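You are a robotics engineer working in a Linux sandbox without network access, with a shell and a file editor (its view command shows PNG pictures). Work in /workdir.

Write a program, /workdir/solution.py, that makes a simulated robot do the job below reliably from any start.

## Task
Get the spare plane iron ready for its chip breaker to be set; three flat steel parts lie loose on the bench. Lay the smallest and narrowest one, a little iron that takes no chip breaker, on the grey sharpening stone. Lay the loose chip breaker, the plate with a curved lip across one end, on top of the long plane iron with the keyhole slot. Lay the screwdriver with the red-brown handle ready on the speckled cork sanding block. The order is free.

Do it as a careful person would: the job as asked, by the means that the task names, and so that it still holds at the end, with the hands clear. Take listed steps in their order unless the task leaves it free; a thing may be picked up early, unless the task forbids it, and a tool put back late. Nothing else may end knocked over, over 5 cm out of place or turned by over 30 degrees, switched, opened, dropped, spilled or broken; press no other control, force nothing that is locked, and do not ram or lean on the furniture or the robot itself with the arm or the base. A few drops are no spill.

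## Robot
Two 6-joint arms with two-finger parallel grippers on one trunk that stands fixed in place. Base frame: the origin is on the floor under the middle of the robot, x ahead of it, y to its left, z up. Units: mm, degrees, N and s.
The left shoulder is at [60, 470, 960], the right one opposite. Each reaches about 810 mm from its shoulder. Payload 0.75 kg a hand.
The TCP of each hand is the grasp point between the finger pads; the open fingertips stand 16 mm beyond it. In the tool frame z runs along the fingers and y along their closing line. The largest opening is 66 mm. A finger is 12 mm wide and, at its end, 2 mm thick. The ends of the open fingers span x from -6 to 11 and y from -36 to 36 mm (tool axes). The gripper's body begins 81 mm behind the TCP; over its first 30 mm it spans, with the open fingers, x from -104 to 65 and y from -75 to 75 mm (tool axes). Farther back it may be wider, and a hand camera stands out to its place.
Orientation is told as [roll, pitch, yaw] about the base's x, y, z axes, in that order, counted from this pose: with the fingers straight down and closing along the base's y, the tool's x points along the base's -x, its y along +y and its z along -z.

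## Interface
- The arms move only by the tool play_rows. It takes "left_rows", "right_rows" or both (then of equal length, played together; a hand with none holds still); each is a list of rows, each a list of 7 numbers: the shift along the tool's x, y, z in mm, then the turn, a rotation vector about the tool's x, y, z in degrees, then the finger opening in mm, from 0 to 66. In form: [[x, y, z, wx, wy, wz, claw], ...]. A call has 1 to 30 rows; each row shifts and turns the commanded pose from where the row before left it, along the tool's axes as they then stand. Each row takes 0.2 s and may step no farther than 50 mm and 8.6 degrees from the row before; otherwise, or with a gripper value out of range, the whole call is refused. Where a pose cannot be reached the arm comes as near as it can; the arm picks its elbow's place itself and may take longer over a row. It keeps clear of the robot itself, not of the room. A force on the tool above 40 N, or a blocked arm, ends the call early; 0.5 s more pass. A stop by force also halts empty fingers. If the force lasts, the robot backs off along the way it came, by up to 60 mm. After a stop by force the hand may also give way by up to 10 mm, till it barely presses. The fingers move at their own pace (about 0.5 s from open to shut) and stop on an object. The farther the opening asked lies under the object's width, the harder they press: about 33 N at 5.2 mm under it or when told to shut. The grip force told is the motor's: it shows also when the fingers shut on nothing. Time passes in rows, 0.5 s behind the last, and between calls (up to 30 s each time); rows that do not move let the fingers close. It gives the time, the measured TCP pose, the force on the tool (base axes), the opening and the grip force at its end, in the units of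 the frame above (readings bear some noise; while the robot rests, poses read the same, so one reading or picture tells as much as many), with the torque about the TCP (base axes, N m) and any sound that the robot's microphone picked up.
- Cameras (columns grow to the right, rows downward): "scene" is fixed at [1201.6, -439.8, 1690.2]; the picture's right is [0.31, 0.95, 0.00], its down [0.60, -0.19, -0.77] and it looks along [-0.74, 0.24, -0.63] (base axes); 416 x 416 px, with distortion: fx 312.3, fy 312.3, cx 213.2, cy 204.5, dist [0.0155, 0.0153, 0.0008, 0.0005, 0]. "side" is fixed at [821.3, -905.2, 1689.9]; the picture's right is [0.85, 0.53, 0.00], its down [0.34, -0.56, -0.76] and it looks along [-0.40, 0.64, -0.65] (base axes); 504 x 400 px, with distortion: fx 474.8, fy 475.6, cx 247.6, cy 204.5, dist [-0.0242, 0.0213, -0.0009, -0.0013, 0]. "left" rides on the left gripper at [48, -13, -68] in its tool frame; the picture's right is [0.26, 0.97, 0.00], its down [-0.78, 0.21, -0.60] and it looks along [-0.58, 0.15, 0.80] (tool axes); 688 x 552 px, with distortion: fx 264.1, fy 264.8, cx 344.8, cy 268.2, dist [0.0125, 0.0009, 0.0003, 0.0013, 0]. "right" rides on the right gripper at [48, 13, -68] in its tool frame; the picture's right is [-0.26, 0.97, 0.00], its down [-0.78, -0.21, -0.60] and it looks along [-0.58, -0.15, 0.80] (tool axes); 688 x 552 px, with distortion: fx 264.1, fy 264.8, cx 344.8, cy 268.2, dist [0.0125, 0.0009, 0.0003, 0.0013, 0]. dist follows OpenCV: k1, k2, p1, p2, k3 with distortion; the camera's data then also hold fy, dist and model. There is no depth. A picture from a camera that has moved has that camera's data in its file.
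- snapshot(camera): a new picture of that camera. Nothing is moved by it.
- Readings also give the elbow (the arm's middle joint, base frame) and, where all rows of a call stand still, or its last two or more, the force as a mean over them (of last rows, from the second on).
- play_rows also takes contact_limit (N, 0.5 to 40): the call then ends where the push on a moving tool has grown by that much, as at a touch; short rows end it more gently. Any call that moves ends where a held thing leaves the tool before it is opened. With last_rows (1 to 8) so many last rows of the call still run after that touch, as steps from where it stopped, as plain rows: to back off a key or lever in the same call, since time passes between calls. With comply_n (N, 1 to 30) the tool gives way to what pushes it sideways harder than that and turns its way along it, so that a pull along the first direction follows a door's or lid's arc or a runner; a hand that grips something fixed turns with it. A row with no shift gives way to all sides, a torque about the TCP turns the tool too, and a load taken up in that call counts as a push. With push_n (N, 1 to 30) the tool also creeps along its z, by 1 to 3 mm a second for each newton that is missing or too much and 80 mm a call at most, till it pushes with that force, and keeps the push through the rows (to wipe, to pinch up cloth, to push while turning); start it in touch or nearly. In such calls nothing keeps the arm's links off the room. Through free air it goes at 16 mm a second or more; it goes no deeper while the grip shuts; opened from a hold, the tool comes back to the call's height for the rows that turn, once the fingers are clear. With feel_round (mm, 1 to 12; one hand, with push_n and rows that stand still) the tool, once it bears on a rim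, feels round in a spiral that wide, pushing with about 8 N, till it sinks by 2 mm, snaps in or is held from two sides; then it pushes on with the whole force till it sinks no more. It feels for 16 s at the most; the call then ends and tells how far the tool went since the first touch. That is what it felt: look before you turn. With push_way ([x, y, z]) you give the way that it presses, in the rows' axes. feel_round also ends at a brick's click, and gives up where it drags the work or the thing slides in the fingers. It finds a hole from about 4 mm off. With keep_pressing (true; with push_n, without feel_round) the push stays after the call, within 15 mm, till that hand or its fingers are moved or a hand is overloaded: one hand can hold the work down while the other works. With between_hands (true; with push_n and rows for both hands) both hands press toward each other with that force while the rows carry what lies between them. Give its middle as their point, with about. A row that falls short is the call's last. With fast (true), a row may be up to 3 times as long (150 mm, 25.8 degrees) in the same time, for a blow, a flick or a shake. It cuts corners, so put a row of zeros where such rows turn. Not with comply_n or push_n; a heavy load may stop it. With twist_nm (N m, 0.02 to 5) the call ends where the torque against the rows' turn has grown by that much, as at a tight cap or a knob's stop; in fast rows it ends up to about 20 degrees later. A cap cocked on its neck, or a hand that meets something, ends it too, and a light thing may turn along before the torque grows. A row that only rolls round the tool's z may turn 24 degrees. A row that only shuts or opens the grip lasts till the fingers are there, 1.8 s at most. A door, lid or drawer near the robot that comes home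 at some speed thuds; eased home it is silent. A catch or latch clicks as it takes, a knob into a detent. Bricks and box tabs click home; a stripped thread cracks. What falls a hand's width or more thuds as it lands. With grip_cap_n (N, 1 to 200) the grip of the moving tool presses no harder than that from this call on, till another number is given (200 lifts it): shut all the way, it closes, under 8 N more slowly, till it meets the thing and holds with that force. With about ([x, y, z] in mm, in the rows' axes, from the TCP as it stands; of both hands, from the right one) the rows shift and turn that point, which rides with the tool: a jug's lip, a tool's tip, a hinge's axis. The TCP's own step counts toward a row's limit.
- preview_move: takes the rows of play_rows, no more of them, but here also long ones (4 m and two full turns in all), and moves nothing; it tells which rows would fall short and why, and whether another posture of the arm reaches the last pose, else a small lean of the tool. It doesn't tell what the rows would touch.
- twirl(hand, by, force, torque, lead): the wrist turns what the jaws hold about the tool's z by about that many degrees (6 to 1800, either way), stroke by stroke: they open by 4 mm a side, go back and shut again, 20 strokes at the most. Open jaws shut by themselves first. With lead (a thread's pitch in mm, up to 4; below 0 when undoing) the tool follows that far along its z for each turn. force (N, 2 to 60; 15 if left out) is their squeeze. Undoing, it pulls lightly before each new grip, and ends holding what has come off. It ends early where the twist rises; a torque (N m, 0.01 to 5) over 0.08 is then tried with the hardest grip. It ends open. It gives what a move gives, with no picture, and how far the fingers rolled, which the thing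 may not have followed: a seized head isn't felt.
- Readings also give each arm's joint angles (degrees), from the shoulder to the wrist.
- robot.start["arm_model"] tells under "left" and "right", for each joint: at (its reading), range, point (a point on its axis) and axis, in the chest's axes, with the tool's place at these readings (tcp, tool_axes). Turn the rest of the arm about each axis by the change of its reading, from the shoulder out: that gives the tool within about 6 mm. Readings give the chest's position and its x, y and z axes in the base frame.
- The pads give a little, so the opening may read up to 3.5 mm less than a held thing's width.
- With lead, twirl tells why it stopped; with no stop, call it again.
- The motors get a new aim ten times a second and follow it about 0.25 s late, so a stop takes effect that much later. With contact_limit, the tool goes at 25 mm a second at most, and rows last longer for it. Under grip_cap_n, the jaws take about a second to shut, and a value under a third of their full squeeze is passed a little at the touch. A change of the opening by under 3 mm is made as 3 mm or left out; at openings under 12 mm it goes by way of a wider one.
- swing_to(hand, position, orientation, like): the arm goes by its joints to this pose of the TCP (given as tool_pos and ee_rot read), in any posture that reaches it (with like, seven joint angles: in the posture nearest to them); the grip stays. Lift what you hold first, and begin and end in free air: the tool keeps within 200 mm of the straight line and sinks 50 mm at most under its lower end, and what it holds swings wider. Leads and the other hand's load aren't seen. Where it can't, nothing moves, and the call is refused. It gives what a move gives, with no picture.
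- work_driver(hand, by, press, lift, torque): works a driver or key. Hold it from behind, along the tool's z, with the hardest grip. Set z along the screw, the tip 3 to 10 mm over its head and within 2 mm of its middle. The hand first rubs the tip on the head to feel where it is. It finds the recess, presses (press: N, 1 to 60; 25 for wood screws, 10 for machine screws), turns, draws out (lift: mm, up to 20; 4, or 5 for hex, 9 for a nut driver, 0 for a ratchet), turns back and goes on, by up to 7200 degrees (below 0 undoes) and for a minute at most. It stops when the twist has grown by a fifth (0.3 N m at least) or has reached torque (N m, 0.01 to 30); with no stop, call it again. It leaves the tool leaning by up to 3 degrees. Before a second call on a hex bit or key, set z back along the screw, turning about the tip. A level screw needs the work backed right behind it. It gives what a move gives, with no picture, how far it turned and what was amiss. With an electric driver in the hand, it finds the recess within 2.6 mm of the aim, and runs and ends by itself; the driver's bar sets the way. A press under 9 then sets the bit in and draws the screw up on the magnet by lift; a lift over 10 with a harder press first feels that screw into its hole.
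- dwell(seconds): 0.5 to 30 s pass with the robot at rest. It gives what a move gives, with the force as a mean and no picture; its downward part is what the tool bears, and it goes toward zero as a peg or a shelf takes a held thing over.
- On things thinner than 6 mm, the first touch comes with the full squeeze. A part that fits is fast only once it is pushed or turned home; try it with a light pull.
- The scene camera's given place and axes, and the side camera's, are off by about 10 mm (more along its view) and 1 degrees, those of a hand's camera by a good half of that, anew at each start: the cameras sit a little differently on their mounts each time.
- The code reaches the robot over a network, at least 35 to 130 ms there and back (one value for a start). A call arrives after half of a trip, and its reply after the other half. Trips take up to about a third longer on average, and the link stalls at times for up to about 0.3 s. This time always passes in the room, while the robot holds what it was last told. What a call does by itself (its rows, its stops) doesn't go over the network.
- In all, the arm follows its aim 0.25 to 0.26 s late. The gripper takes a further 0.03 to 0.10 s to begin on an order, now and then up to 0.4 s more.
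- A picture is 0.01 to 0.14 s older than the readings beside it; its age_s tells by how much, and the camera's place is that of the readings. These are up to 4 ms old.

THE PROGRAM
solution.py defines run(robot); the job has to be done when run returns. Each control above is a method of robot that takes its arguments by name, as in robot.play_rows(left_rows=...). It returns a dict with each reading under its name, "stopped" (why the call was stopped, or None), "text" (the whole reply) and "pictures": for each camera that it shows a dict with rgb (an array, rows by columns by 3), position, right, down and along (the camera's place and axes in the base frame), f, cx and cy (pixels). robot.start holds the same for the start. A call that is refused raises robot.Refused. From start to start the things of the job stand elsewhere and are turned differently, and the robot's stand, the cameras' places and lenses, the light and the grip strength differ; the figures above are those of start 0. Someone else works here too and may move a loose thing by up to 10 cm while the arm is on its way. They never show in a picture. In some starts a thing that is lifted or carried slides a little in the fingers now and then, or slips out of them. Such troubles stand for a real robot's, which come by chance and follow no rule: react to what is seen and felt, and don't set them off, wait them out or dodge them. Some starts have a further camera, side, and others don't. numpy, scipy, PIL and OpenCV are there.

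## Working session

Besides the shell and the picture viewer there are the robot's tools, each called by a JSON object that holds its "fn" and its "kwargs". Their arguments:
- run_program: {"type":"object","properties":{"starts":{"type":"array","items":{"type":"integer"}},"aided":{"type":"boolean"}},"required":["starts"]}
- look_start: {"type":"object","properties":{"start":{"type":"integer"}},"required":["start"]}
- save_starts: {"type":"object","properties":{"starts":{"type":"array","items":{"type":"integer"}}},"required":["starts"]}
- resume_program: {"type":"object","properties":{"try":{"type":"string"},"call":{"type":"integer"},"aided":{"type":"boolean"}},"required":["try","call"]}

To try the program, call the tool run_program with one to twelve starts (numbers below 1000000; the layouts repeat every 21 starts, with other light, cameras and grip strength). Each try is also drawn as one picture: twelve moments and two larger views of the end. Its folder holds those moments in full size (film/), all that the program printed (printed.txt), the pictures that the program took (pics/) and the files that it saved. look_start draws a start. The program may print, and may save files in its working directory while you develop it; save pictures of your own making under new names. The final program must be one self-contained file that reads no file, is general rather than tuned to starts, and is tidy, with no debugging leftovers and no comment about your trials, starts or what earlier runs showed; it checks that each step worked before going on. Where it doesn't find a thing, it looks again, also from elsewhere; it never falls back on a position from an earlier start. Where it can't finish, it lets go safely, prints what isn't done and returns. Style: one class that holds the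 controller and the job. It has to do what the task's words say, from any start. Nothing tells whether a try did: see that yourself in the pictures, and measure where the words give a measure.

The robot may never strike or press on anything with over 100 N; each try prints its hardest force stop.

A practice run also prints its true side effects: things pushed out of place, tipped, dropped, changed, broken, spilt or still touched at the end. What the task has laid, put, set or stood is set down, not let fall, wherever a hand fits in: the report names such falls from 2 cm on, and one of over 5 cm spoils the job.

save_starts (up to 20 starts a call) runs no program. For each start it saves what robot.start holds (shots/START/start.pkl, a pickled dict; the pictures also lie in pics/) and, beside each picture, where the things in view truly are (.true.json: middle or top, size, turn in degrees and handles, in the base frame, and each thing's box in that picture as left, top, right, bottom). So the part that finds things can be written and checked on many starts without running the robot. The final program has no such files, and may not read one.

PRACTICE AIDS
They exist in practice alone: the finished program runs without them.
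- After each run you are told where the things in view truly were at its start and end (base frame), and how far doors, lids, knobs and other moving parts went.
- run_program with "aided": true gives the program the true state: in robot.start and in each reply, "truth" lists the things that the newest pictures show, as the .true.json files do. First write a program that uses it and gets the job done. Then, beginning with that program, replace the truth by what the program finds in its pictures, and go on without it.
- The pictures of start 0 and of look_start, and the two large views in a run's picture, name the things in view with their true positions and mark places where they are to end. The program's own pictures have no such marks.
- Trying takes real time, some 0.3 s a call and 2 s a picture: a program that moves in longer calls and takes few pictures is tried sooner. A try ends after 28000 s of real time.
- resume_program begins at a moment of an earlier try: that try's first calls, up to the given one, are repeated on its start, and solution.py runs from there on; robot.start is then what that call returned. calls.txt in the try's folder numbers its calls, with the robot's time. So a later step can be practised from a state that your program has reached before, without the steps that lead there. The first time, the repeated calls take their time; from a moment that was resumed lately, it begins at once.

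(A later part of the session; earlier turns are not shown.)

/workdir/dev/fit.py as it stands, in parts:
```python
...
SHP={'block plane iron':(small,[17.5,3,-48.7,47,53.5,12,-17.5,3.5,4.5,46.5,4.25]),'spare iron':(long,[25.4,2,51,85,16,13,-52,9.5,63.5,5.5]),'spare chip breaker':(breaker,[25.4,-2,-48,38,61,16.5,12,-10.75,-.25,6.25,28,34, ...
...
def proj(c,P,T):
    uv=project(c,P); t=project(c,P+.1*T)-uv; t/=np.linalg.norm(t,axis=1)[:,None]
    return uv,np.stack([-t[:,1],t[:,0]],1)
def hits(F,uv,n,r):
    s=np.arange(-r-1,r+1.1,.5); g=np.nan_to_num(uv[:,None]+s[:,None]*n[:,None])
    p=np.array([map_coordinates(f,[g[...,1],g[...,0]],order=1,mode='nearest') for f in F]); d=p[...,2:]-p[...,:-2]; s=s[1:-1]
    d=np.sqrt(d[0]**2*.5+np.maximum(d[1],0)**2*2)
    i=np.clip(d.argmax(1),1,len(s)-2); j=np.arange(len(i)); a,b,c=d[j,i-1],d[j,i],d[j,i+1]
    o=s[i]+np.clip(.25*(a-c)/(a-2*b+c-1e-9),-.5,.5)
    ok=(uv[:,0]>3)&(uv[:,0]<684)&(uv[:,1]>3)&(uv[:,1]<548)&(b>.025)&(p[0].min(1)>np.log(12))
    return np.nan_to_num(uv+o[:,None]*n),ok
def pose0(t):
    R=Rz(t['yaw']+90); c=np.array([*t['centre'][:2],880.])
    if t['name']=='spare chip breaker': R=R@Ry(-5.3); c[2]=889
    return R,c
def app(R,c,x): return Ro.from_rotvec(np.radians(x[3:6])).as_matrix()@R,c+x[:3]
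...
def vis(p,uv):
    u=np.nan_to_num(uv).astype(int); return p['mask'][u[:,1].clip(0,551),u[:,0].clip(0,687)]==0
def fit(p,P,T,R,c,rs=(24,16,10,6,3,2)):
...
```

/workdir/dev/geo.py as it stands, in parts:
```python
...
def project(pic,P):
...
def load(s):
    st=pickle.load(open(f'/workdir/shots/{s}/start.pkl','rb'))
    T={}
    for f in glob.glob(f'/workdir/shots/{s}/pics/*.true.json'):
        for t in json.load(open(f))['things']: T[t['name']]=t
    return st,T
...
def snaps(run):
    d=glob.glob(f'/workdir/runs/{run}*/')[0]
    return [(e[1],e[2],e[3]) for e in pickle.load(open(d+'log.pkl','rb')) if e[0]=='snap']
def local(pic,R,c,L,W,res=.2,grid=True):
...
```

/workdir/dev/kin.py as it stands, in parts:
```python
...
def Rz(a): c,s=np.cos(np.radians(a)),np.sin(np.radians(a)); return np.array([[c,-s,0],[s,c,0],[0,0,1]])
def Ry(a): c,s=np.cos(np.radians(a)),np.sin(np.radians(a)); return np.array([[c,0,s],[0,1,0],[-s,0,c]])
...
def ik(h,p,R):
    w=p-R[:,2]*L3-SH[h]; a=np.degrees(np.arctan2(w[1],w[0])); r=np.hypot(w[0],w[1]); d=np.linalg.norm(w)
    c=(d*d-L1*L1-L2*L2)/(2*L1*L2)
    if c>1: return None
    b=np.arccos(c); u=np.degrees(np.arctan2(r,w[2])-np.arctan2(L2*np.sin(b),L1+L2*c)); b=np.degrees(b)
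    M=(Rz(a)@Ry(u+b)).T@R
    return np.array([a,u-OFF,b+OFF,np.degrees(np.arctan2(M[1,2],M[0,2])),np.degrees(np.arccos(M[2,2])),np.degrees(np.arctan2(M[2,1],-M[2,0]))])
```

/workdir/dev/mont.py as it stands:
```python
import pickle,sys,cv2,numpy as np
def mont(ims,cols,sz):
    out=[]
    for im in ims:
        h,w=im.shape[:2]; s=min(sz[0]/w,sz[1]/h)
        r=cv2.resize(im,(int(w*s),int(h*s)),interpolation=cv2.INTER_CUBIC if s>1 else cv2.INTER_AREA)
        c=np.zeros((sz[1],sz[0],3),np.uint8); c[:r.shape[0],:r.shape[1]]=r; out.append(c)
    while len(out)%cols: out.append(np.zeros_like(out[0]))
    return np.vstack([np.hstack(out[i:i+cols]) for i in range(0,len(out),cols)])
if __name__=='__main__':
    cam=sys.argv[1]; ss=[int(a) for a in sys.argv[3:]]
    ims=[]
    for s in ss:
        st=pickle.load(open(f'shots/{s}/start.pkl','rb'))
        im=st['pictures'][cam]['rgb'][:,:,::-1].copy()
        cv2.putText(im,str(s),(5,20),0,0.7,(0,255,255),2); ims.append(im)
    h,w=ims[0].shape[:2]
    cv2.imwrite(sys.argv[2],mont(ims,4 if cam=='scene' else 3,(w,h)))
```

View /workdir/tmp/f.png

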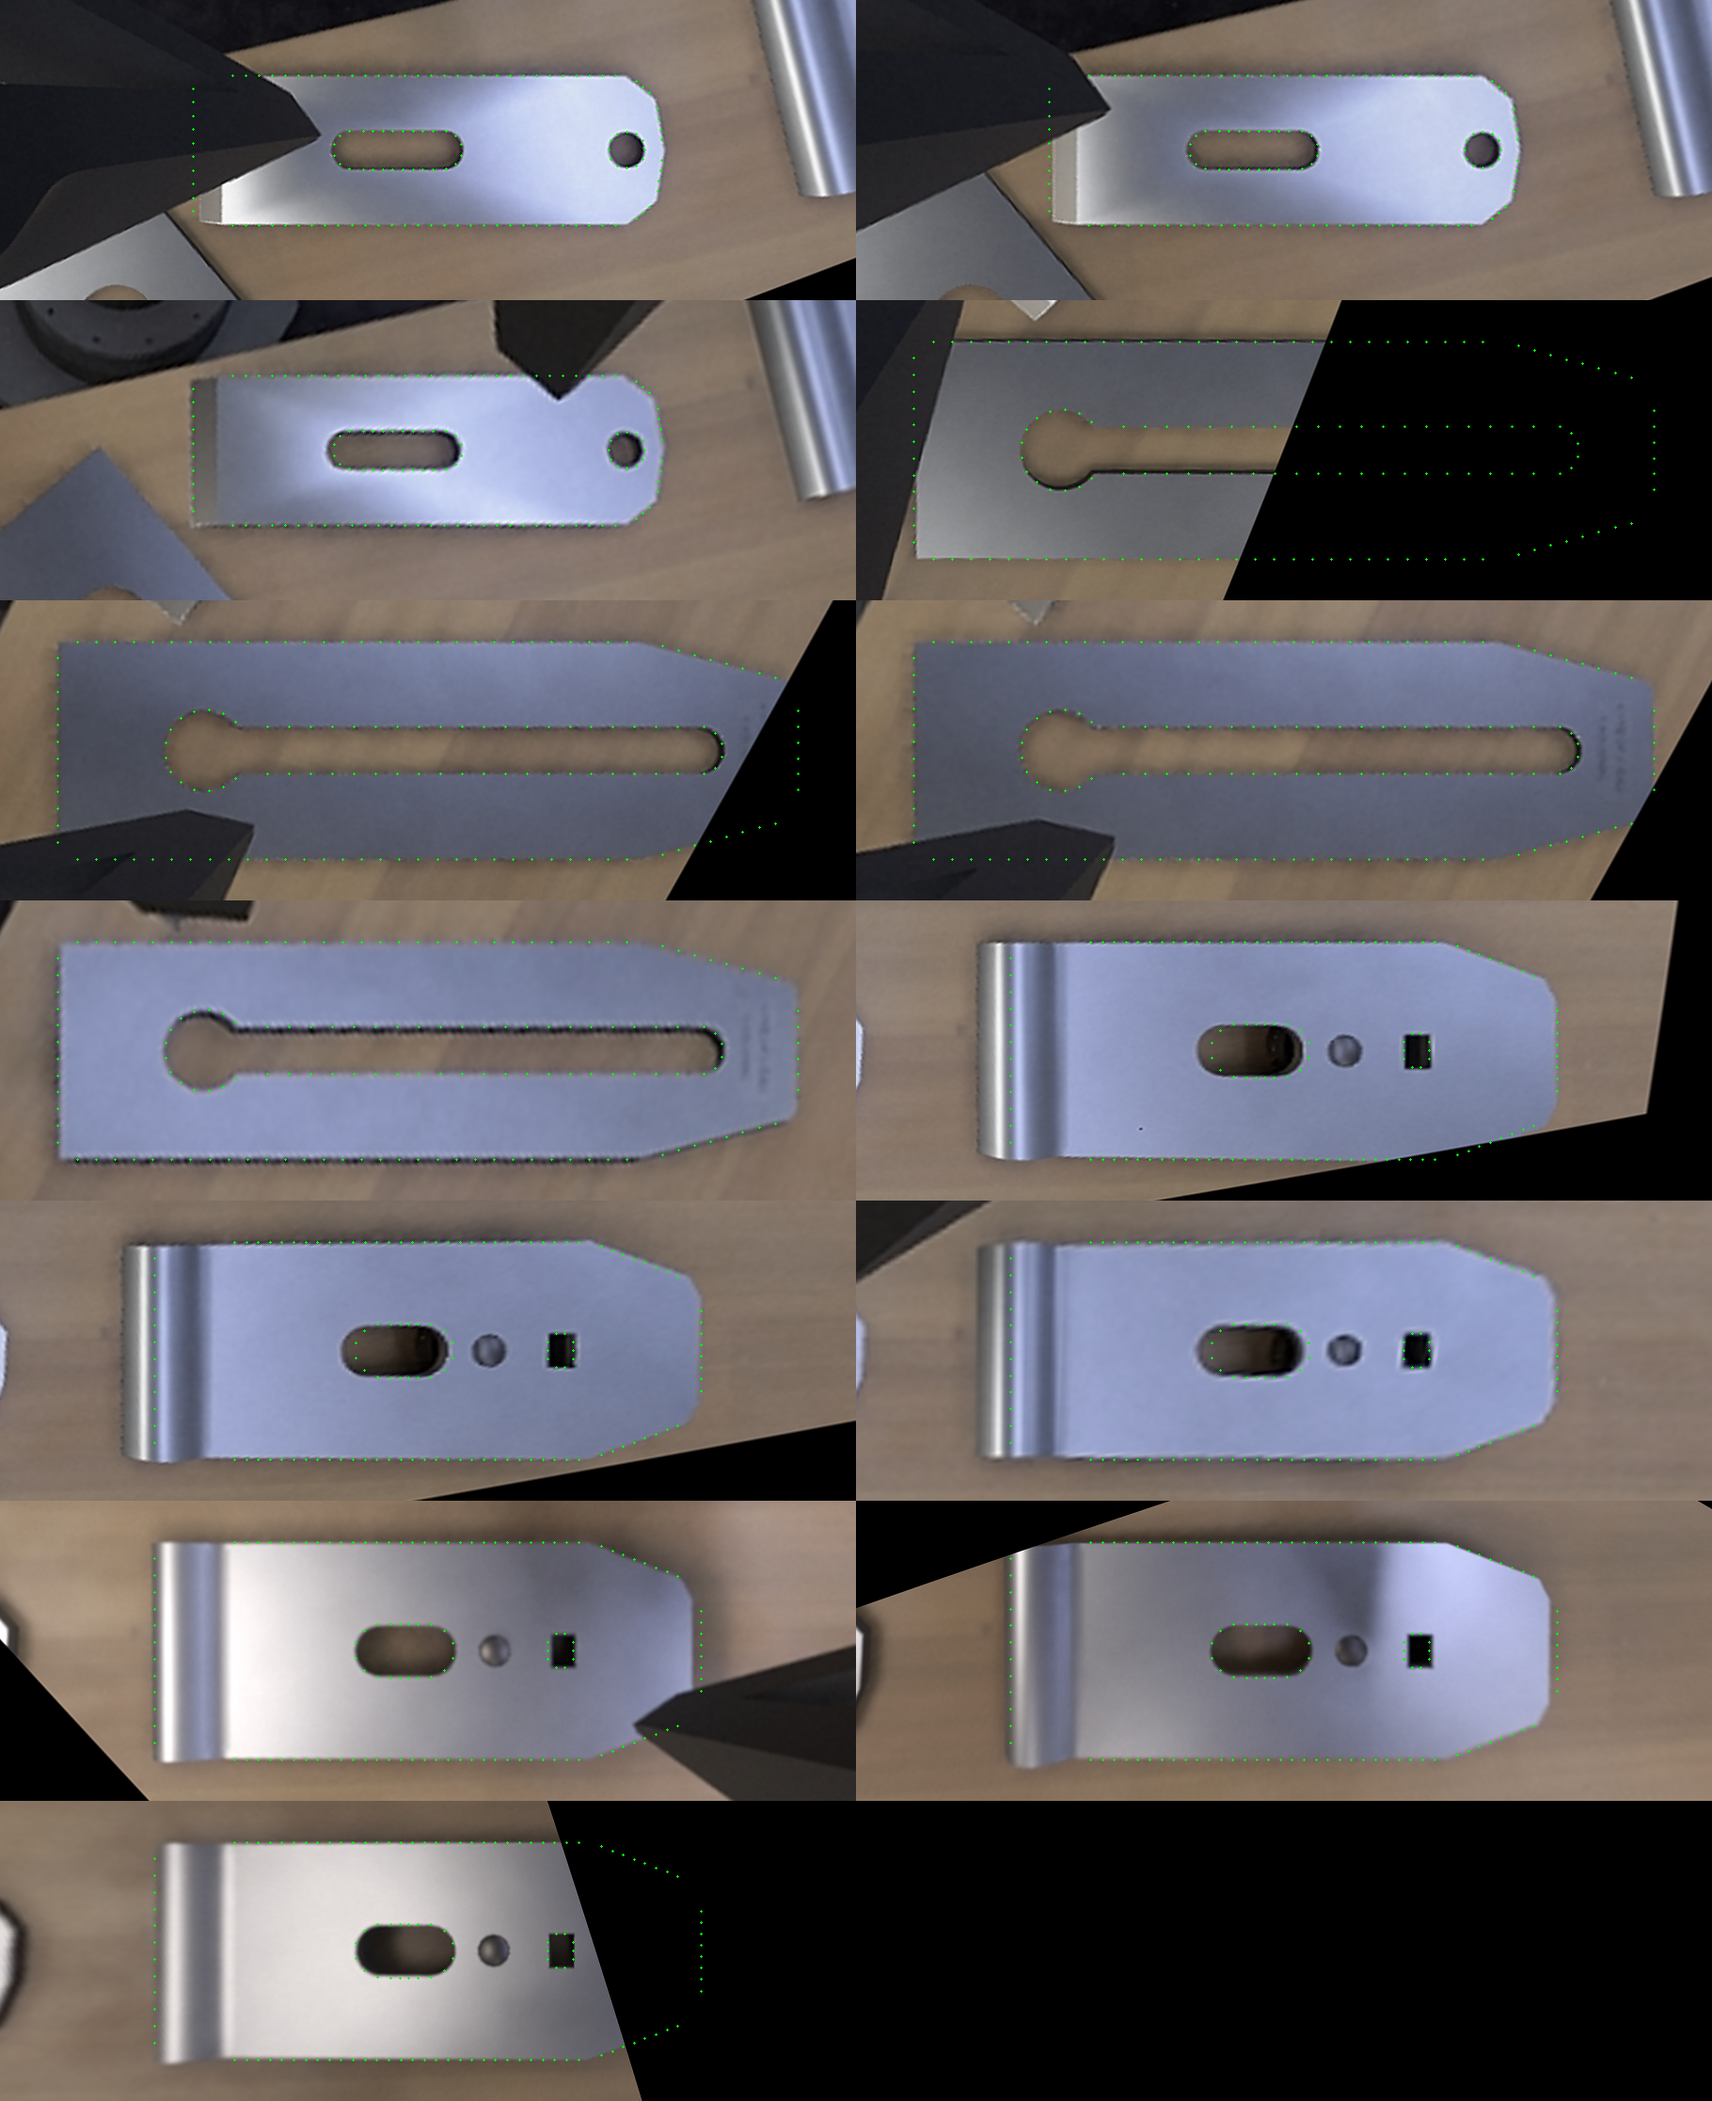

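```bash
cd /workdir/dev; cat > ba.py <<'E'
from fit import *
st,Tr=load(5); S=snaps('006')
SHP['spare chip breaker']=(breaker,[25.4,-2,-48,38,61,16.5,12,-8.7,1.8,6.25,30,36,4])
for name,idx in(('block plane iron',(0,1,2,3)),('spare iron',(1,2,3,4)),('spare chip breaker',(0,1,2,3,5,10,11))):
    fn,m=SHP[name]; m=np.array(m,float); m0=m.copy(); R,c=pose0(Tr[name]); k=len(m)
    X=np.array([fit(S[i][1],*fn(m),R,c)[0] for i in idx])
    for r in(5,4,3,2,2):
        P,T=fn(m); O=[]
        for i,x in zip(idx,X):
            p=S[i][1]; R1,c1=app(R,c,x); uv,n=proj(p,P@R1.T+c1,T@R1.T); H,ok=hits(p['F'],uv,n,r); ok&=vis(p,uv)
            if 'breaker' in name: ok&=P[:,0]>-60
            O.append((p,H,n,ok))
        def f(z):
            P,T=fn(z[:k]); out=[]
            for (p,H,n,ok),x in zip(O,z[k:].reshape(-1,6)):
                R1,c1=app(R,c,x); out+=[np.nan_to_num(((project(p,P@R1.T+c1)-H)*n).sum(1))[ok],x*.01]
            return np.concatenate(out+[(z[:k]-m0)*np.r_[30,30,[.2]*(k-2)]])
        o=least_squares(f,np.r_[m,X.ravel()],loss='cauchy',f_scale=.4); m=o.x[:k]; X=o.x[k:].reshape(-1,6)
    print(name,m,np.median(abs(o.fun))); print(X)
E
python ba.py; cut -c1-170 ../runs/005_start1/printed.txt | head -70
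```

```text
block plane iron [ 17.51   3.   -48.7   45.9   52.83  12.08 -18.95   2.74   4.4   45.7    3.96] 0.09219553052247777
[[ 1.66  1.02 -1.64 -0.07  0.74 -1.68]
 [ 1.6   0.85 -1.24 -0.01  1.05 -1.67]
 [ 3.63  2.41 -1.15  0.8   1.72 -1.72]
 [ 3.43  2.57 -0.86  0.6   1.52 -1.62]]
spare iron [ 25.41   2.    49.64  85.07  16.29  12.99 -52.8    9.2   63.87   5.27] 0.08349995025299427
[[ 0.02  0.26 -1.29  0.5   0.48 -1.1 ]
 [ 2.32  1.04 -0.71  1.39  0.99 -1.24]
 [ 2.16  1.38 -0.58  1.3   1.15 -1.19]
 [ 4.89 -0.4   2.27  0.27  0.7  -0.99]]
spare chip breaker [ 25.4   -2.   -48.03  39.78  61.22  17.12  11.98  -9.01   2.52   5.61  31.37  36.3    3.57] 0.07593104466044473
[[ 5.54  0.96 -2.73  0.22  0.52 -1.54]
 [ 5.48  0.73 -2.4   0.1   0.56 -1.57]
 [ 7.6   1.28 -0.64  0.21  0.39 -1.59]
 [ 7.31  1.22 -0.45  0.15  0.4  -1.55]
 [-7.67  1.7  -0.44  1.06 -1.89 -2.22]
 [ 3.65  6.73  3.19  0.88 -1.44 -2.5 ]
 [ 8.22 -2.26  2.62 -0.53 -2.02 -2.75]]
[44.56 43.58 40.41  0.16 76.01 -0.45]
swing t 1.6 dp [ -3.4  -1.3 -10.5] cmd-q [-0.14  0.06 -1.84  0.15  0.28 -0.43] F [-21.6, -20.5, -7.3] [-0.21, 0.33, -0.01] 66.0  
go t 2.5 dp [ -1.4   0.3 -32.4] cmd-q [-0.14 -3.22  0.51  0.16 -0.79 -0.15] F [25.0, 26.1, 3.0] [-0.24, 0.12, -0.03] 66.0  
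dwell t 3.6 dp [ -1.2   0.1 -31.7] cmd-q [-0.14 -2.92  0.11  0.16 -0.49 -0.15] F [24.3, 24.4, 5.5] [-0.33, 0.27, 0.01] 66.0  
dwell t 4.7 dp [ -1.3   0.1 -31.6] cmd-q [-0.14 -2.92  0.01  0.16 -0.39 -0.15] F [23.1, 22.8, 3.3] [-0.32, 0.22, -0.01] 66.0  
dwell t 5.7 dp [ -1.3   0.  -31.4] cmd-q [-0.14 -2.92  0.01  0.16 -0.39 -0.15] F [21.7, 21.4, 2.0] [-0.28, 0.21, -0.04] 66.0  
dwell t 6.8 dp [ -1.5   0.1 -31. ] cmd-q [-0.14 -2.82  0.01  0.06 -0.39 -0.15] F [19.8, 20.2, 1.9] [-0.28, 0.17, -0.02] 66.0  
dwell t 7.9 dp [ -1.5   0.  -30.8] cmd-q [-0.14 -2.82 -0.09  0.06 -0.39 -0.15] F [18.7, 18.5, 1.9] [-0.23, 0.16, 0.01] 66.0  
dwell t 9.0 dp [ -1.5   0.  -30.6] cmd-q [-0.14 -2.82 -0.09  0.06 -0.39 -0.15] F [18.1, 18.2, 1.4] [-0.22, 0.2, -0.02] 66.0  
zero t 9.8 dp [ -1.4  -0.1 -30.7] cmd-q [-0.14 -2.72 -0.09  0.06 -0.39 -0.15] F [17.0, 17.5, 1.8] [-0.25, 0.16, -0.03] 66.0  
zero t 10.6 dp [ -1.4  -0.2 -30.5] cmd-q [-0.14 -2.72 -0.09  0.06 -0.39 -0.15] F [16.8, 16.8, 2.1] [-0.2, 0.18, -0.04] 66.0  
zero t 11.4 dp [ -1.5  -0.2 -30.3] cmd-q [-0.14 -2.72 -0.09  0.06 -0.39 -0.15] F [15.6, 15.8, 2.0] [-0.22, 0.11, -0.04] 66.0  
zero t 12.2 dp [ -1.6  -0.3 -30. ] cmd-q [-0.14 -2.72 -0.09  0.06 -0.39 -0.15] F [14.2, 14.9, 0.5] [-0.2, 0.1, -0.05] 66.0  
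zero5 t 14.0 dp [ -1.6  -0.3 -29.6] cmd-q [-0.14 -2.62 -0.19  0.06 -0.39 -0.15] F [13.7, 15.1, 1.0] [-0.19, 0.13, -0.03] 66.0  
zero5 t 15.8 dp [ -1.6  -0.3 -29.2] cmd-q [-0.14 -2.52 -0.19  0.06 -0.29 -0.15] F [13.4, 12.9, 0.5] [-0.18, 0.1, -0.02] 66.0  
zero5 t 17.6 dp [ -1.5  -0.4 -28.7] cmd-q [-0.14 -2.52 -0.19  0.06 -0.29 -0.15] F [11.9, 12.4, -0.2] [-0.14, 0.09, -0.01] 66.0  
side t 18.4 dp [ -2.3   0.5 -28.4] cmd-q [-0.24 -2.51 -0.22  0.16 -0.28 -0.16] F [0.8, 0.3, -4.2] [0.01, -0.14, -0.05] 66.0  
dwell t 19.5 dp [ -1.9   0.3 -27.8] cmd-q [-0.24 -2.41 -0.22  0.16 -0.28 -0.16] F [-3.7, -2.7, -6.1] [0.09, -0.28, -0.06] 66.0  
dwell t 20.6 dp [ -1.7   0.3 -27.3] cmd-q [-0.14 -2.41 -0.12  0.16 -0.28 -0.16] F [-3.5, -1.6, -5.7] [0.07, -0.21, -0.02] 66.0  
dwell t 21.7 dp [ -1.7   0.3 -27.1] cmd-q [-0.14 -2.41 -0.12  0.16 -0.38 -0.16] F [-2.2, -0.9, -5.3] [0.12, -0.22, -0.03] 66.0  
dwell t 22.8 dp [ -1.6   0.3 -26.6] cmd-q [-0.14 -2.41 -0.02  0.16 -0.38 -0.16] F [-1.8, -0.8, -4.6] [0.06, -0.18, -0.03] 66.0  
dwell t 23.9 dp [ -1.4   0.2 -25.9] cmd-q [-0.14 -2.41 -0.02  0.16 -0.38 -0.16] F [-1.1, 0.9, -4.4] [0.02, -0.18, -0.05] 66.0  
dwell t 25.0 dp [ -1.3   0.2 -25.6] cmd-q [-0.14 -2.31 -0.02  0.16 -0.38 -0.16] F [0.4, 0.6, -3.7] [0.05, -0.17, -0.07] 66.0  
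side5 t 26.8 dp [ -1.   -0.2 -25.3] cmd-q [-0.09 -2.3  -0.03  0.11 -0.37 -0.01] F [13.4, 14.9, 3.2] [-0.22, 0.06, -0.03] 66.0  
side5 t 28.6 dp [ -1.8   0.6 -25.2] cmd-q [-0.23 -2.29 -0.05  0.16 -0.36 -0.16] F [14.7, 14.3, 4.8] [-0.32, 0.2, -0.08] 66.0  
side5 t 30.4 dp [ -2.1   0.6 -26.1] cmd-q [-0.18 -2.28 -0.27  0.12 -0.25 -0.11] F [17.8, 17.9, 4.3] [-0.29, 0.17, -0.07] 66.0  
side5 t 32.2 dp [ -2.1  -0.3 -27.3] cmd-q [-0.13 -2.17 -0.59  0.07 -0.14 -0.06] F [19.7, 20.8, 5.0] [-0.3, 0.21, -0.05] 66.0  
side5 t 34.0 dp [ -2.7  -0.3 -28.2] cmd-q [-0.18 -2.16 -0.81  0.12  0.07 -0.11] F [14.2, 13.8, 0.7] [-0.23, 0.09, -0.03] 66.0  
down5 t 35.8 dp [ -2.1  -0.8 -25.4] cmd-q [-0.08 -2.13 -0.28  0.12 -0.38 -0.02] F [-3.6, -3.0, -4.2] [-0.05, -0.05, -0.07] 66.0  
down5 t 37.6 dp [ -1.6  -0.3 -24.7] cmd-q [-0.08 -2.2  -0.07  0.12 -0.42 -0.02] F [12.9, 13.3, 2.1] [-0.31, 0.22, -0.03] 66.0  
down5 t 39.4 dp [ -0.9   0.  -23.9] cmd-q [-0.08 -2.27  0.13  0.12 -0.36 -0.03] F [16.9, 16.1, 5.1] [-0.3, 0.24, 0.01] 66.0  
down5 t 41.1 dp [ -1.1  -0.1 -24.1] cmd-q [-0.08 -2.33  0.12  0.12 -0.49 -0.03] F [18.1, 17.4, 4.4] [-0.31, 0.25, 0.01] 66.0  
down5 t 42.9 dp [ -1.7  -0.7 -26.7] cmd-q [-0.08 -2.28 -0.2   0.13 -0.21 -0.03] F [8.6, 8.7, 0.2] [-0.22, 0.12, 0.0] 66.0  
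down5 t 44.7 dp [ -1.6  -0.2 -25.9] cmd-q [-0.08 -2.32 -0.04  0.13 -0.33 -0.04] F [19.2, 17.2, 4.1] [-0.32, 0.23, 0.01] 66.0  
down5 t 46.5 dp [ -1.2   0.1 -24.5] cmd-q [-0.08 -2.36  0.22  0.03 -0.45 -0.04] F [17.8, 16.8, 4.5] [-0.31, 0.26, -0.02] 66.0  
down5 t 48.3 dp [ -1.1  -0.3 -24.2] cmd-q [-0.08 -2.4   0.26  0.03 -0.46 -0.05] F [16.3, 16.6, 4.1] [-0.33, 0.22, -0.02] 66.0  
[44.52 32.74 63.14  0.32 52.12 -0.6 ]
swing t 49.4 dp [  1.9  -0.7 -30.2] cmd-q [ 0.12 -2.86  0.29 -0.   -0.63  0.24] F [20.6, 18.9, 3.6] [-0.15, 0.26, 0.05] 66.0  
go t 50.2 dp [  0.4   0.3 -20.9] cmd-q [-0.08 -2.46  1.14  0.22 -1.28 -0.1 ] F [14.7, 13.2, 2.6] [-0.17, 0.32, 0.03] 66.0  
dwell t 51.3 dp [  0.4   0.3 -22.2] cmd-q [-0.08 -2.46  0.84  0.22 -0.98 -0.1 ] F [14.7, 14.3, 2.1] [-0.2, 0.31, 0.03] 66.0  
dwell t 52.4 dp [  0.2   0.3 -22.2] cmd-q [-0.08 -2.36  0.74  0.22 -0.98 -0.1 ] F [14.2, 13.5, 1.6] [-0.22, 0.34, 0.0] 66.0  
dwell t 53.5 dp [  0.    0.3 -22.2] cmd-q [-0.08 -2.36  0.74  0.22 -0.98 -0.1 ] F [12.9, 12.5, 1.8] [-0.17, 0.34, 0.01] 66.0  
dwell t 54.6 dp [ -0.1   0.3 -22.2] cmd-q [-0.08 -2.36  0.64  0.22 -0.98 -0.1 ] F [12.1, 10.7, 1.8] [-0.16, 0.27, 0.02] 66.0  
dwell t 55.7 dp [ -0.1   0.1 -22.3] cmd-q [-0.08 -2.36  0.64  0.22 -0.98 -0.1 ] F [11.1, 10.7, 1.3] [-0.13, 0.27, 0.02] 66.0  
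dwell t 56.8 dp [ -0.2   0.2 -22.2] cmd-q [-0.08 -2.36  0.64  0.22 -0.88 -0.1 ] F [11.1, 10.1, 1.1] [-0.17, 0.26, 0.04] 66.0  
zero t 57.6 dp [ -0.3   0.2 -22.2] cmd-q [-0.08 -2.26  0.64  0.22 -0.88 -0.1 ] F [10.4, 9.6, 1.1] [-0.13, 0.21, 0.0] 66.0  
zero t 58.4 dp [ -0.3   0.2 -22.1] cmd-q [-0.08 -2.26  0.64  0.22 -0.88 -0.1 ] F [9.6, 7.5, -0.2] [-0.13, 0.23, 0.02] 66.0  
zero t 59.2 dp [ -0.4   0.2 -22. ] cmd-q [-0.08 -2.26  0.54  0.22 -0.88 -0.1 ] F [8.7, 8.1, 0.7] [-0.11, 0.19, -0.01] 66.0  
zero t 60.0 dp [ -0.4   0.2 -21.9] cmd-q [-0.18 -2.26  0.54  0.22 -0.88 -0.1 ] F [8.5, 8.5, 1.0] [-0.08, 0.24, 0.02] 66.0  
zero5 t 61.8 dp [ -0.7   0.3 -21.7] cmd-q [-0.18 -2.26  0.54  0.22 -0.88 -0.2 ] F [7.9, 7.4, 1.2] [-0.11, 0.15, 0.0] 66.0  
zero5 t 63.6 dp [ -0.8   0.3 -21.5] cmd-q [-0.18 -2.16  0.54  0.32 -0.88 -0.2 ] F [7.7, 6.1, -0.3] [-0.05, 0.13, 0.0] 66.0  
zero5 t 65.4 dp [ -0.9   0.3 -21.3] cmd-q [-0.18 -2.16  0.54  0.32 -0.88 -0.2 ] F [5.9, 6.2, -1.1] [-0.09, 0.16, 0.06] 66.0  
side t 66.2 dp [ -1.9   1.5 -21. ] cmd-q [-0.39 -2.15  0.42  0.43 -0.77 -0.5 ] F [13.3, 14.2, 4.1] [-0.36, 0.25, -0.01] 66.0  
dwell t 67.3 dp [ -1.9   1.3 -21.1] cmd-q [-0.29 -2.15  0.42  0.43 -0.77 -0.5 ] F [12.7, 13.0, 2.8] [-0.39, 0.18, -0.02] 66.0  
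dwell t 68.4 dp [ -1.9   1.2 -21.2] cmd-q [-0.29 -2.05  0.42  0.43 -0.77 -0.5 ] F [11.8, 12.0, 2.3] [-0.34, 0.2, -0.02] 66.0  
dwell t 69.5 dp [ -1.7   1.  -21.2] cmd-q [-0.29 -2.05  0.32  0.43 -0.77 -0.4 ] F [8.2, 10.4, 2.2] [-0.32, 0.14, -0.03] 66.0  
dwell t 70.5 dp [ -1.7   0.9 -21.1] cmd-q [-0.29 -2.05  0.32  0.43 -0.77 -0.4 ] F [8.8, 9.9, 1.5] [-0.25, 0.13, -0.05] 66.0  
dwell t 71.7 dp [ -1.6   0.7 -21.1] cmd-q [-0.29 -2.05  0.32  0.43 -0.77 -0.4 ] F [8.1, 8.8, 0.9] [-0.24, 0.16, 0.0] 66.0  
dwell t 72.8 dp [ -1.6   0.6 -21. ] cmd-q [-0.29 -2.05  0.32  0.43 -0.77 -0.4 ] F [6.9, 8.3, 1.9] [-0.23, 0.15, 0.01] 66.0  
side5 t 74.5 dp [ -2.1   1.  -21. ] cmd-q [-0.35 -2.04  0.21  0.44 -0.67 -0.4 ] F [8.6, 9.9, 2.2] [-0.29, 0.16, -0.04] 66.0  
side5 t 76.3 dp [ -2.    0.5 -21.8] cmd-q [-0.21 -1.94  0.    0.45 -0.56 -0.3 ] F [7.6, 7.8, 0.9] [-0.19, 0.07, -0.01] 66.0  
side5 t 78.1 dp [ -2.    0.5 -21.5] cmd-q [-0.27 -1.93 -0.01  0.35 -0.55 -0.3 ] F [0.4, 2.3, -3.0] [0.02, -0.2, 0.02] 66.0  
side5 t 79.9 dp [ -2.2   0.5 -21.3] cmd-q [-0.23 -1.92 -0.02  0.36 -0.54 -0.3 ] F [2.5, 4.1, -1.1] [-0.05, -0.06, -0.03] 66.0  
side5 t 81.7 dp [ -2.3   0.5 -21.4] cmd-q [-0.29 -1.91 -0.04  0.36 -0.53 -0.3 ] F [9.2, 10.6, 1.6] [-0.28, 0.19, -0.03] 66.0  
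down5 t 83.5 dp [ -2.4   0.3 -20.2] cmd-q [-0.29 -1.76 -0.04  0.37 -0.48 -0.31] F [12.7, 11.8, 3.0] [-0.33, 0.19, -0.04] 66.0  
down5 t 85.3 dp [ -2.1   0.6 -19.2] cmd-q [-0.29 -1.71  0.06  0.37 -0.53 -0.31] F [10.9, 10.6, 3.4] [-0.35, 0.24, -0.01] 66.0  
down5 t 87.1 dp [ -1.7   0.4 -17.7] cmd-q [-0.19 -1.66  0.15  0.38 -0.58 -0.22] F [9.9, 11.0, 3.8] [-0.33, 0.22, -0.03] 66.0  
down5 t 88.9 dp [ -2.   -0.1 -18.3] cmd-q [-0.19 -1.6  -0.07  0.38 -0.42 -0.23] F [9.7, 10.6, 3.1] [-0.26, 0.29, 0.03] 66.0  
down5 t 90.7 dp [ -1.6   0.2 -16.4] cmd-q [-0.19 -1.54  0.11  0.39 -0.46 -0.24] F [9.0, 8.1, 3.4] [-0.31, 0.27, -0.01] 66.0  
down5 t 92.5 dp [ -1.1   0.6 -14.5] cmd-q [-0.19 -1.48  0.29  0.4  -0.5  -0.25] F [8.0, 6.7, 4.7] [-0.33, 0.26, 0.03] 66.0  
```

```bash
mkdir -p /workdir/src; cd /workdir/src; cat > a_head.py <<'E'
"""Lay the little iron on the stone, the chip breaker on the long iron and the screwdriver on the cork block.

Lengths are in mm and angles in degrees. A pose is a 4 x 4 matrix in the base frame. A thing's own frame has its
origin on the surface under its middle, x along its length (away from the edge, lip or blade) and z up.
"""
import itertools

import cv2
import numpy as np
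from scipy.ndimage import map_coordinates
from scipy.spatial import ConvexHull
from scipy.spatial.transform import Rotation

HANDS = ("left", "right")
BENCH_Z = 880.0

# The arms: shoulders, link lengths and the range of the six joints (the elbow is 0 when stretched).
SHOULDER = {"left": np.array([60.0, 470.0, 960.0]), "right": np.array([60.0, -470.0, 960.0])}
UPPER_ARM, FOREARM, WRIST_TO_TCP = 305.85, 300.0, 199.74
JOINT_LOW = np.array([-170.0, -88.0, 28.0, -165.0, 8.0, -168.0])
JOINT_HIGH = np.array([170.0, 78.0, 160.0, 165.0, 118.0, 168.0])

# The hands, in the tool frame.
FINGERS_DOWN = np.diag([-1.0, 1.0, -1.0, 1.0])
TIP = np.array([8.2, 0.0, 16.0])  # between the fingertips' corners on the camera's side
TIP_WIDTH, TIP_THICKNESS = 9.7, 2.3
FULL_OPENING = 66.0


# ---------------------------------------------------------------- poses and kinematics

def shift(x=0.0, y=0.0, z=0.0):
    """Translation; the arguments may be arrays."""
    offset = np.stack(np.broadcast_arrays(x, y, z), -1)
    pose = np.tile(np.eye(4), offset.shape[:-1] + (1, 1))
    pose[..., :3, 3] = offset
    return pose


def turn(axis, angle):
    """Rotation about the axis 'x', 'y' or 'z'; the angle may be an array."""
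    angle = np.radians(angle)
    i, j = {"x": (1, 2), "y": (2, 0), "z": (0, 1)}[axis]
    pose = np.tile(np.eye(4), angle.shape + (1, 1))
    pose[..., i, i] = pose[..., j, j] = np.cos(angle)
    pose[..., j, i], pose[..., i, j] = np.sin(angle), -np.sin(angle)
    return pose


def step_pose(step):
    """The pose of a shift and a rotation vector."""
    pose = shift(*step[:3])
    pose[:3, :3] = Rotation.from_rotvec(step[3:], degrees=True).as_matrix()
    return pose


def step_between(a, b):
    """The shift and rotation vector that lead from pose a to pose b, in a's axes."""
    relative = np.linalg.inv(a) @ b
    return np.r_[relative[:3, 3], Rotation.from_matrix(relative[:3, :3]).as_rotvec(degrees=True)]


def apply(pose, points):
    return np.asarray(points) @ np.swapaxes(pose[..., :3, :3], -1, -2) + (
        pose[:3, 3] if pose.ndim == 2 else pose[..., None, :3, 3])


def heading(pose):
    return np.degrees(np.arctan2(pose[..., 1, 0], pose[..., 0, 0]))


def wrap(angle):
    return (angle + 180.0) % 360.0 - 180.0


def forward(hand, q):
    return (shift(*SHOULDER[hand]) @ turn("z", q[0]) @ turn("y", q[1]) @ shift(z=UPPER_ARM) @ turn("y", q[2])
            @ shift(z=FOREARM) @ turn("z", q[3]) @ turn("y", q[4]) @ turn("z", q[5]) @ shift(z=WRIST_TO_TCP))


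def inverse(hand, tool):
    """Joint angles for tool poses, elbow up. Out of reach the elbow's angle is 0."""
    wrist = tool[..., :3, 3] - WRIST_TO_TCP * tool[..., :3, 2] - SHOULDER[hand]
    base = np.degrees(np.arctan2(wrist[..., 1], wrist[..., 0]))
    cosine = np.clip(((wrist ** 2).sum(-1) - UPPER_ARM ** 2 - FOREARM ** 2) / (2 * UPPER_ARM * FOREARM), -1, 1)
    elbow = np.arccos(cosine)
    shoulder = np.degrees(np.arctan2(np.hypot(wrist[..., 0], wrist[..., 1]), wrist[..., 2])
                          - np.arctan2(FOREARM * np.sin(elbow), UPPER_ARM + FOREARM * cosine))
    elbow = np.degrees(elbow)
    m = turn("y", -shoulder - elbow) @ turn("z", -base) @ tool
    rest = np.degrees([np.arctan2(m[..., 1, 2], m[..., 0, 2]), np.arccos(np.clip(m[..., 2, 2], -1, 1)),
                       np.arctan2(m[..., 2, 1], -m[..., 2, 0])])
    return np.stack([base, shoulder, elbow, *rest], -1)


def hand_pose(x, y, z, direction, tilt):
    """The tool with its fingertips at x, y, z, leaning by tilt so that the fingers point towards direction."""
    return shift(x, y, z) @ turn("z", direction) @ turn("y", -np.asarray(tilt)) @ FINGERS_DOWN @ shift(*-TIP)

E
cd /workdir; python - <<'E'
import sys; sys.path.insert(0,'dev'); sys.path.insert(0,'src')
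from a_head import *
import kin
from geo import *
T=hand_pose(500,-100,900,20,15); q=inverse('right',T); print(q,kin.ik('right',T[:3,3],T[:3,:3]),abs(forward('right',q)-T).max())
st,_=load(0)
for h in HANDS: print([ (j['range']) for j in st['arm_model'][h]['joints']] if 'joints' in st['arm_model'][h] else st['arm_model'][h])
E
```

```text
[41.8374679  49.85340242 49.09901738 -5.99489847 67.19276584 23.49125267] [41.8374679  38.62640242 60.32601738 -5.99489847 67.19276584 23.49125267] 5.684341886080802e-14
{'at': [51.35, 14.25, 0.0, 71.74, 0.03, 94.63, 51.19], 'range': [[-175.0, 175.0], [-104.0, 70.0], [0.0, 0.0], [2.0, 178.0], [-175.0, 175.0], [-105.0, 126.0], [-175.0, 175.0]], 'point': [[60.0, 470.0, -48.0], [60.0, 470.0, 0.0], [60.0, 470.0, 0.0], [142.2, 367.3, 276.1], [266.8, 211.4, 290.1], [329.1, 133.5, 297.1], [328.3, 134.4, 192.3]], 'axis': [[0.0, 0.0, -1.0], [0.781, 0.6246, 0.0], [0.0, 0.0, 0.0], [0.781, 0.6246, 0.0], [-0.623, 0.7791, -0.0699], [0.781, 0.6245, -0.0004], [0.0072, -0.0083, 0.9999]], 'slides': [False, False, False, False, False, False, False], 'tcp': [327.7, 135.2, 97.3], 'tool_axes': [[-1.0, 0.002, 0.0064], [0.0021, 1.0, 0.0083], [-0.0064, 0.0083, -0.9999]]}
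{'at': [-40.99, 2.3, 0.0, 90.59, -0.16, 89.24, -40.99], 'range': [[-175.0, 175.0], [-104.0, 70.0], [0.0, 0.0], [2.0, 178.0], [-175.0, 175.0], [-105.0, 126.0], [-175.0, 175.0]], 'point': [[60.0, -470.0, -48.1], [60.0, -470.0, 0.0], [60.0, -470.0, 0.0], [114.0, -516.9, 297.4], [264.7, -647.9, 287.3], [340.1, -713.5, 282.3], [337.0, -711.1, 177.6]], 'axis': [[0.0, 0.0, 1.0], [0.656, 0.7548, 0.0], [0.0, 0.0, 0.0], [0.656, 0.7548, 0.0], [0.7538, -0.6552, -0.0504], [0.6559, 0.7549, -0.0028], [-0.03, 0.0223, -0.9993]], 'slides': [False, False, False, False, False, False, False], 'tcp': [334.2, -709.0, 82.6], 'tool_axes': [[-0.9996, 0.0005, 0.0292], [0.0012, 0.9998, 0.0222], [-0.0292, 0.0223, -0.9993]]}
```

```bash
cd /workdir/dev; cat > t1.py <<'E'
from fit import *
from mont import mont
st,Tr=load(5); S=snaps('006'); ims=[]
for name,idx,z,L,W,res in(('chip breaker screwdriver',(7,9),890,180,60,.2),('sanding block',(6,),910,180,100,.2),('diamond sharpening stone',(4,),906,290,140,.32)):
    t=Tr[name]; print(t); R=Rz(t['yaw']+(0 if 'sand' in name else 90)); c=np.array([*t['centre'][:2],z])
    if 'screw' in name: R=R@Ry(-4)
    for i in idx: ims.append(local(S[i][1],R,c,L,W,res))
a=mont(ims[:2],2,(906,300)); b=mont(ims[2:],2,(906,500))
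cv2.imwrite('/workdir/tmp/f.png',np.vstack([a,b]))
E
python t1.py
```

```text
{'name': 'chip breaker screwdriver', 'centre': [405.0, 277.0, 890.0], 'size': [32.0, 146.0, 26.0], 'yaw': 51.0, 'tilt': 4, 'foot_top_z': [872.0, 908.0], 'box': [408, 277, 532, 332]}
{'name': 'sanding block', 'centre': [626.0, 109.0, 895.0], 'size': [110.0, 62.0, 30.0], 'yaw': 0.0, 'tilt': 0, 'foot_top_z': [880.0, 910.0], 'box': [269, 356, 323, 416]}
{'name': 'diamond sharpening stone', 'centre': [518.0, -266.0, 893.0], 'size': [92.0, 235.0, 26.0], 'yaw': -83.0, 'tilt': 0, 'foot_top_z': [880.0, 906.0], 'box': [-14, 232, 14, 275]}
```

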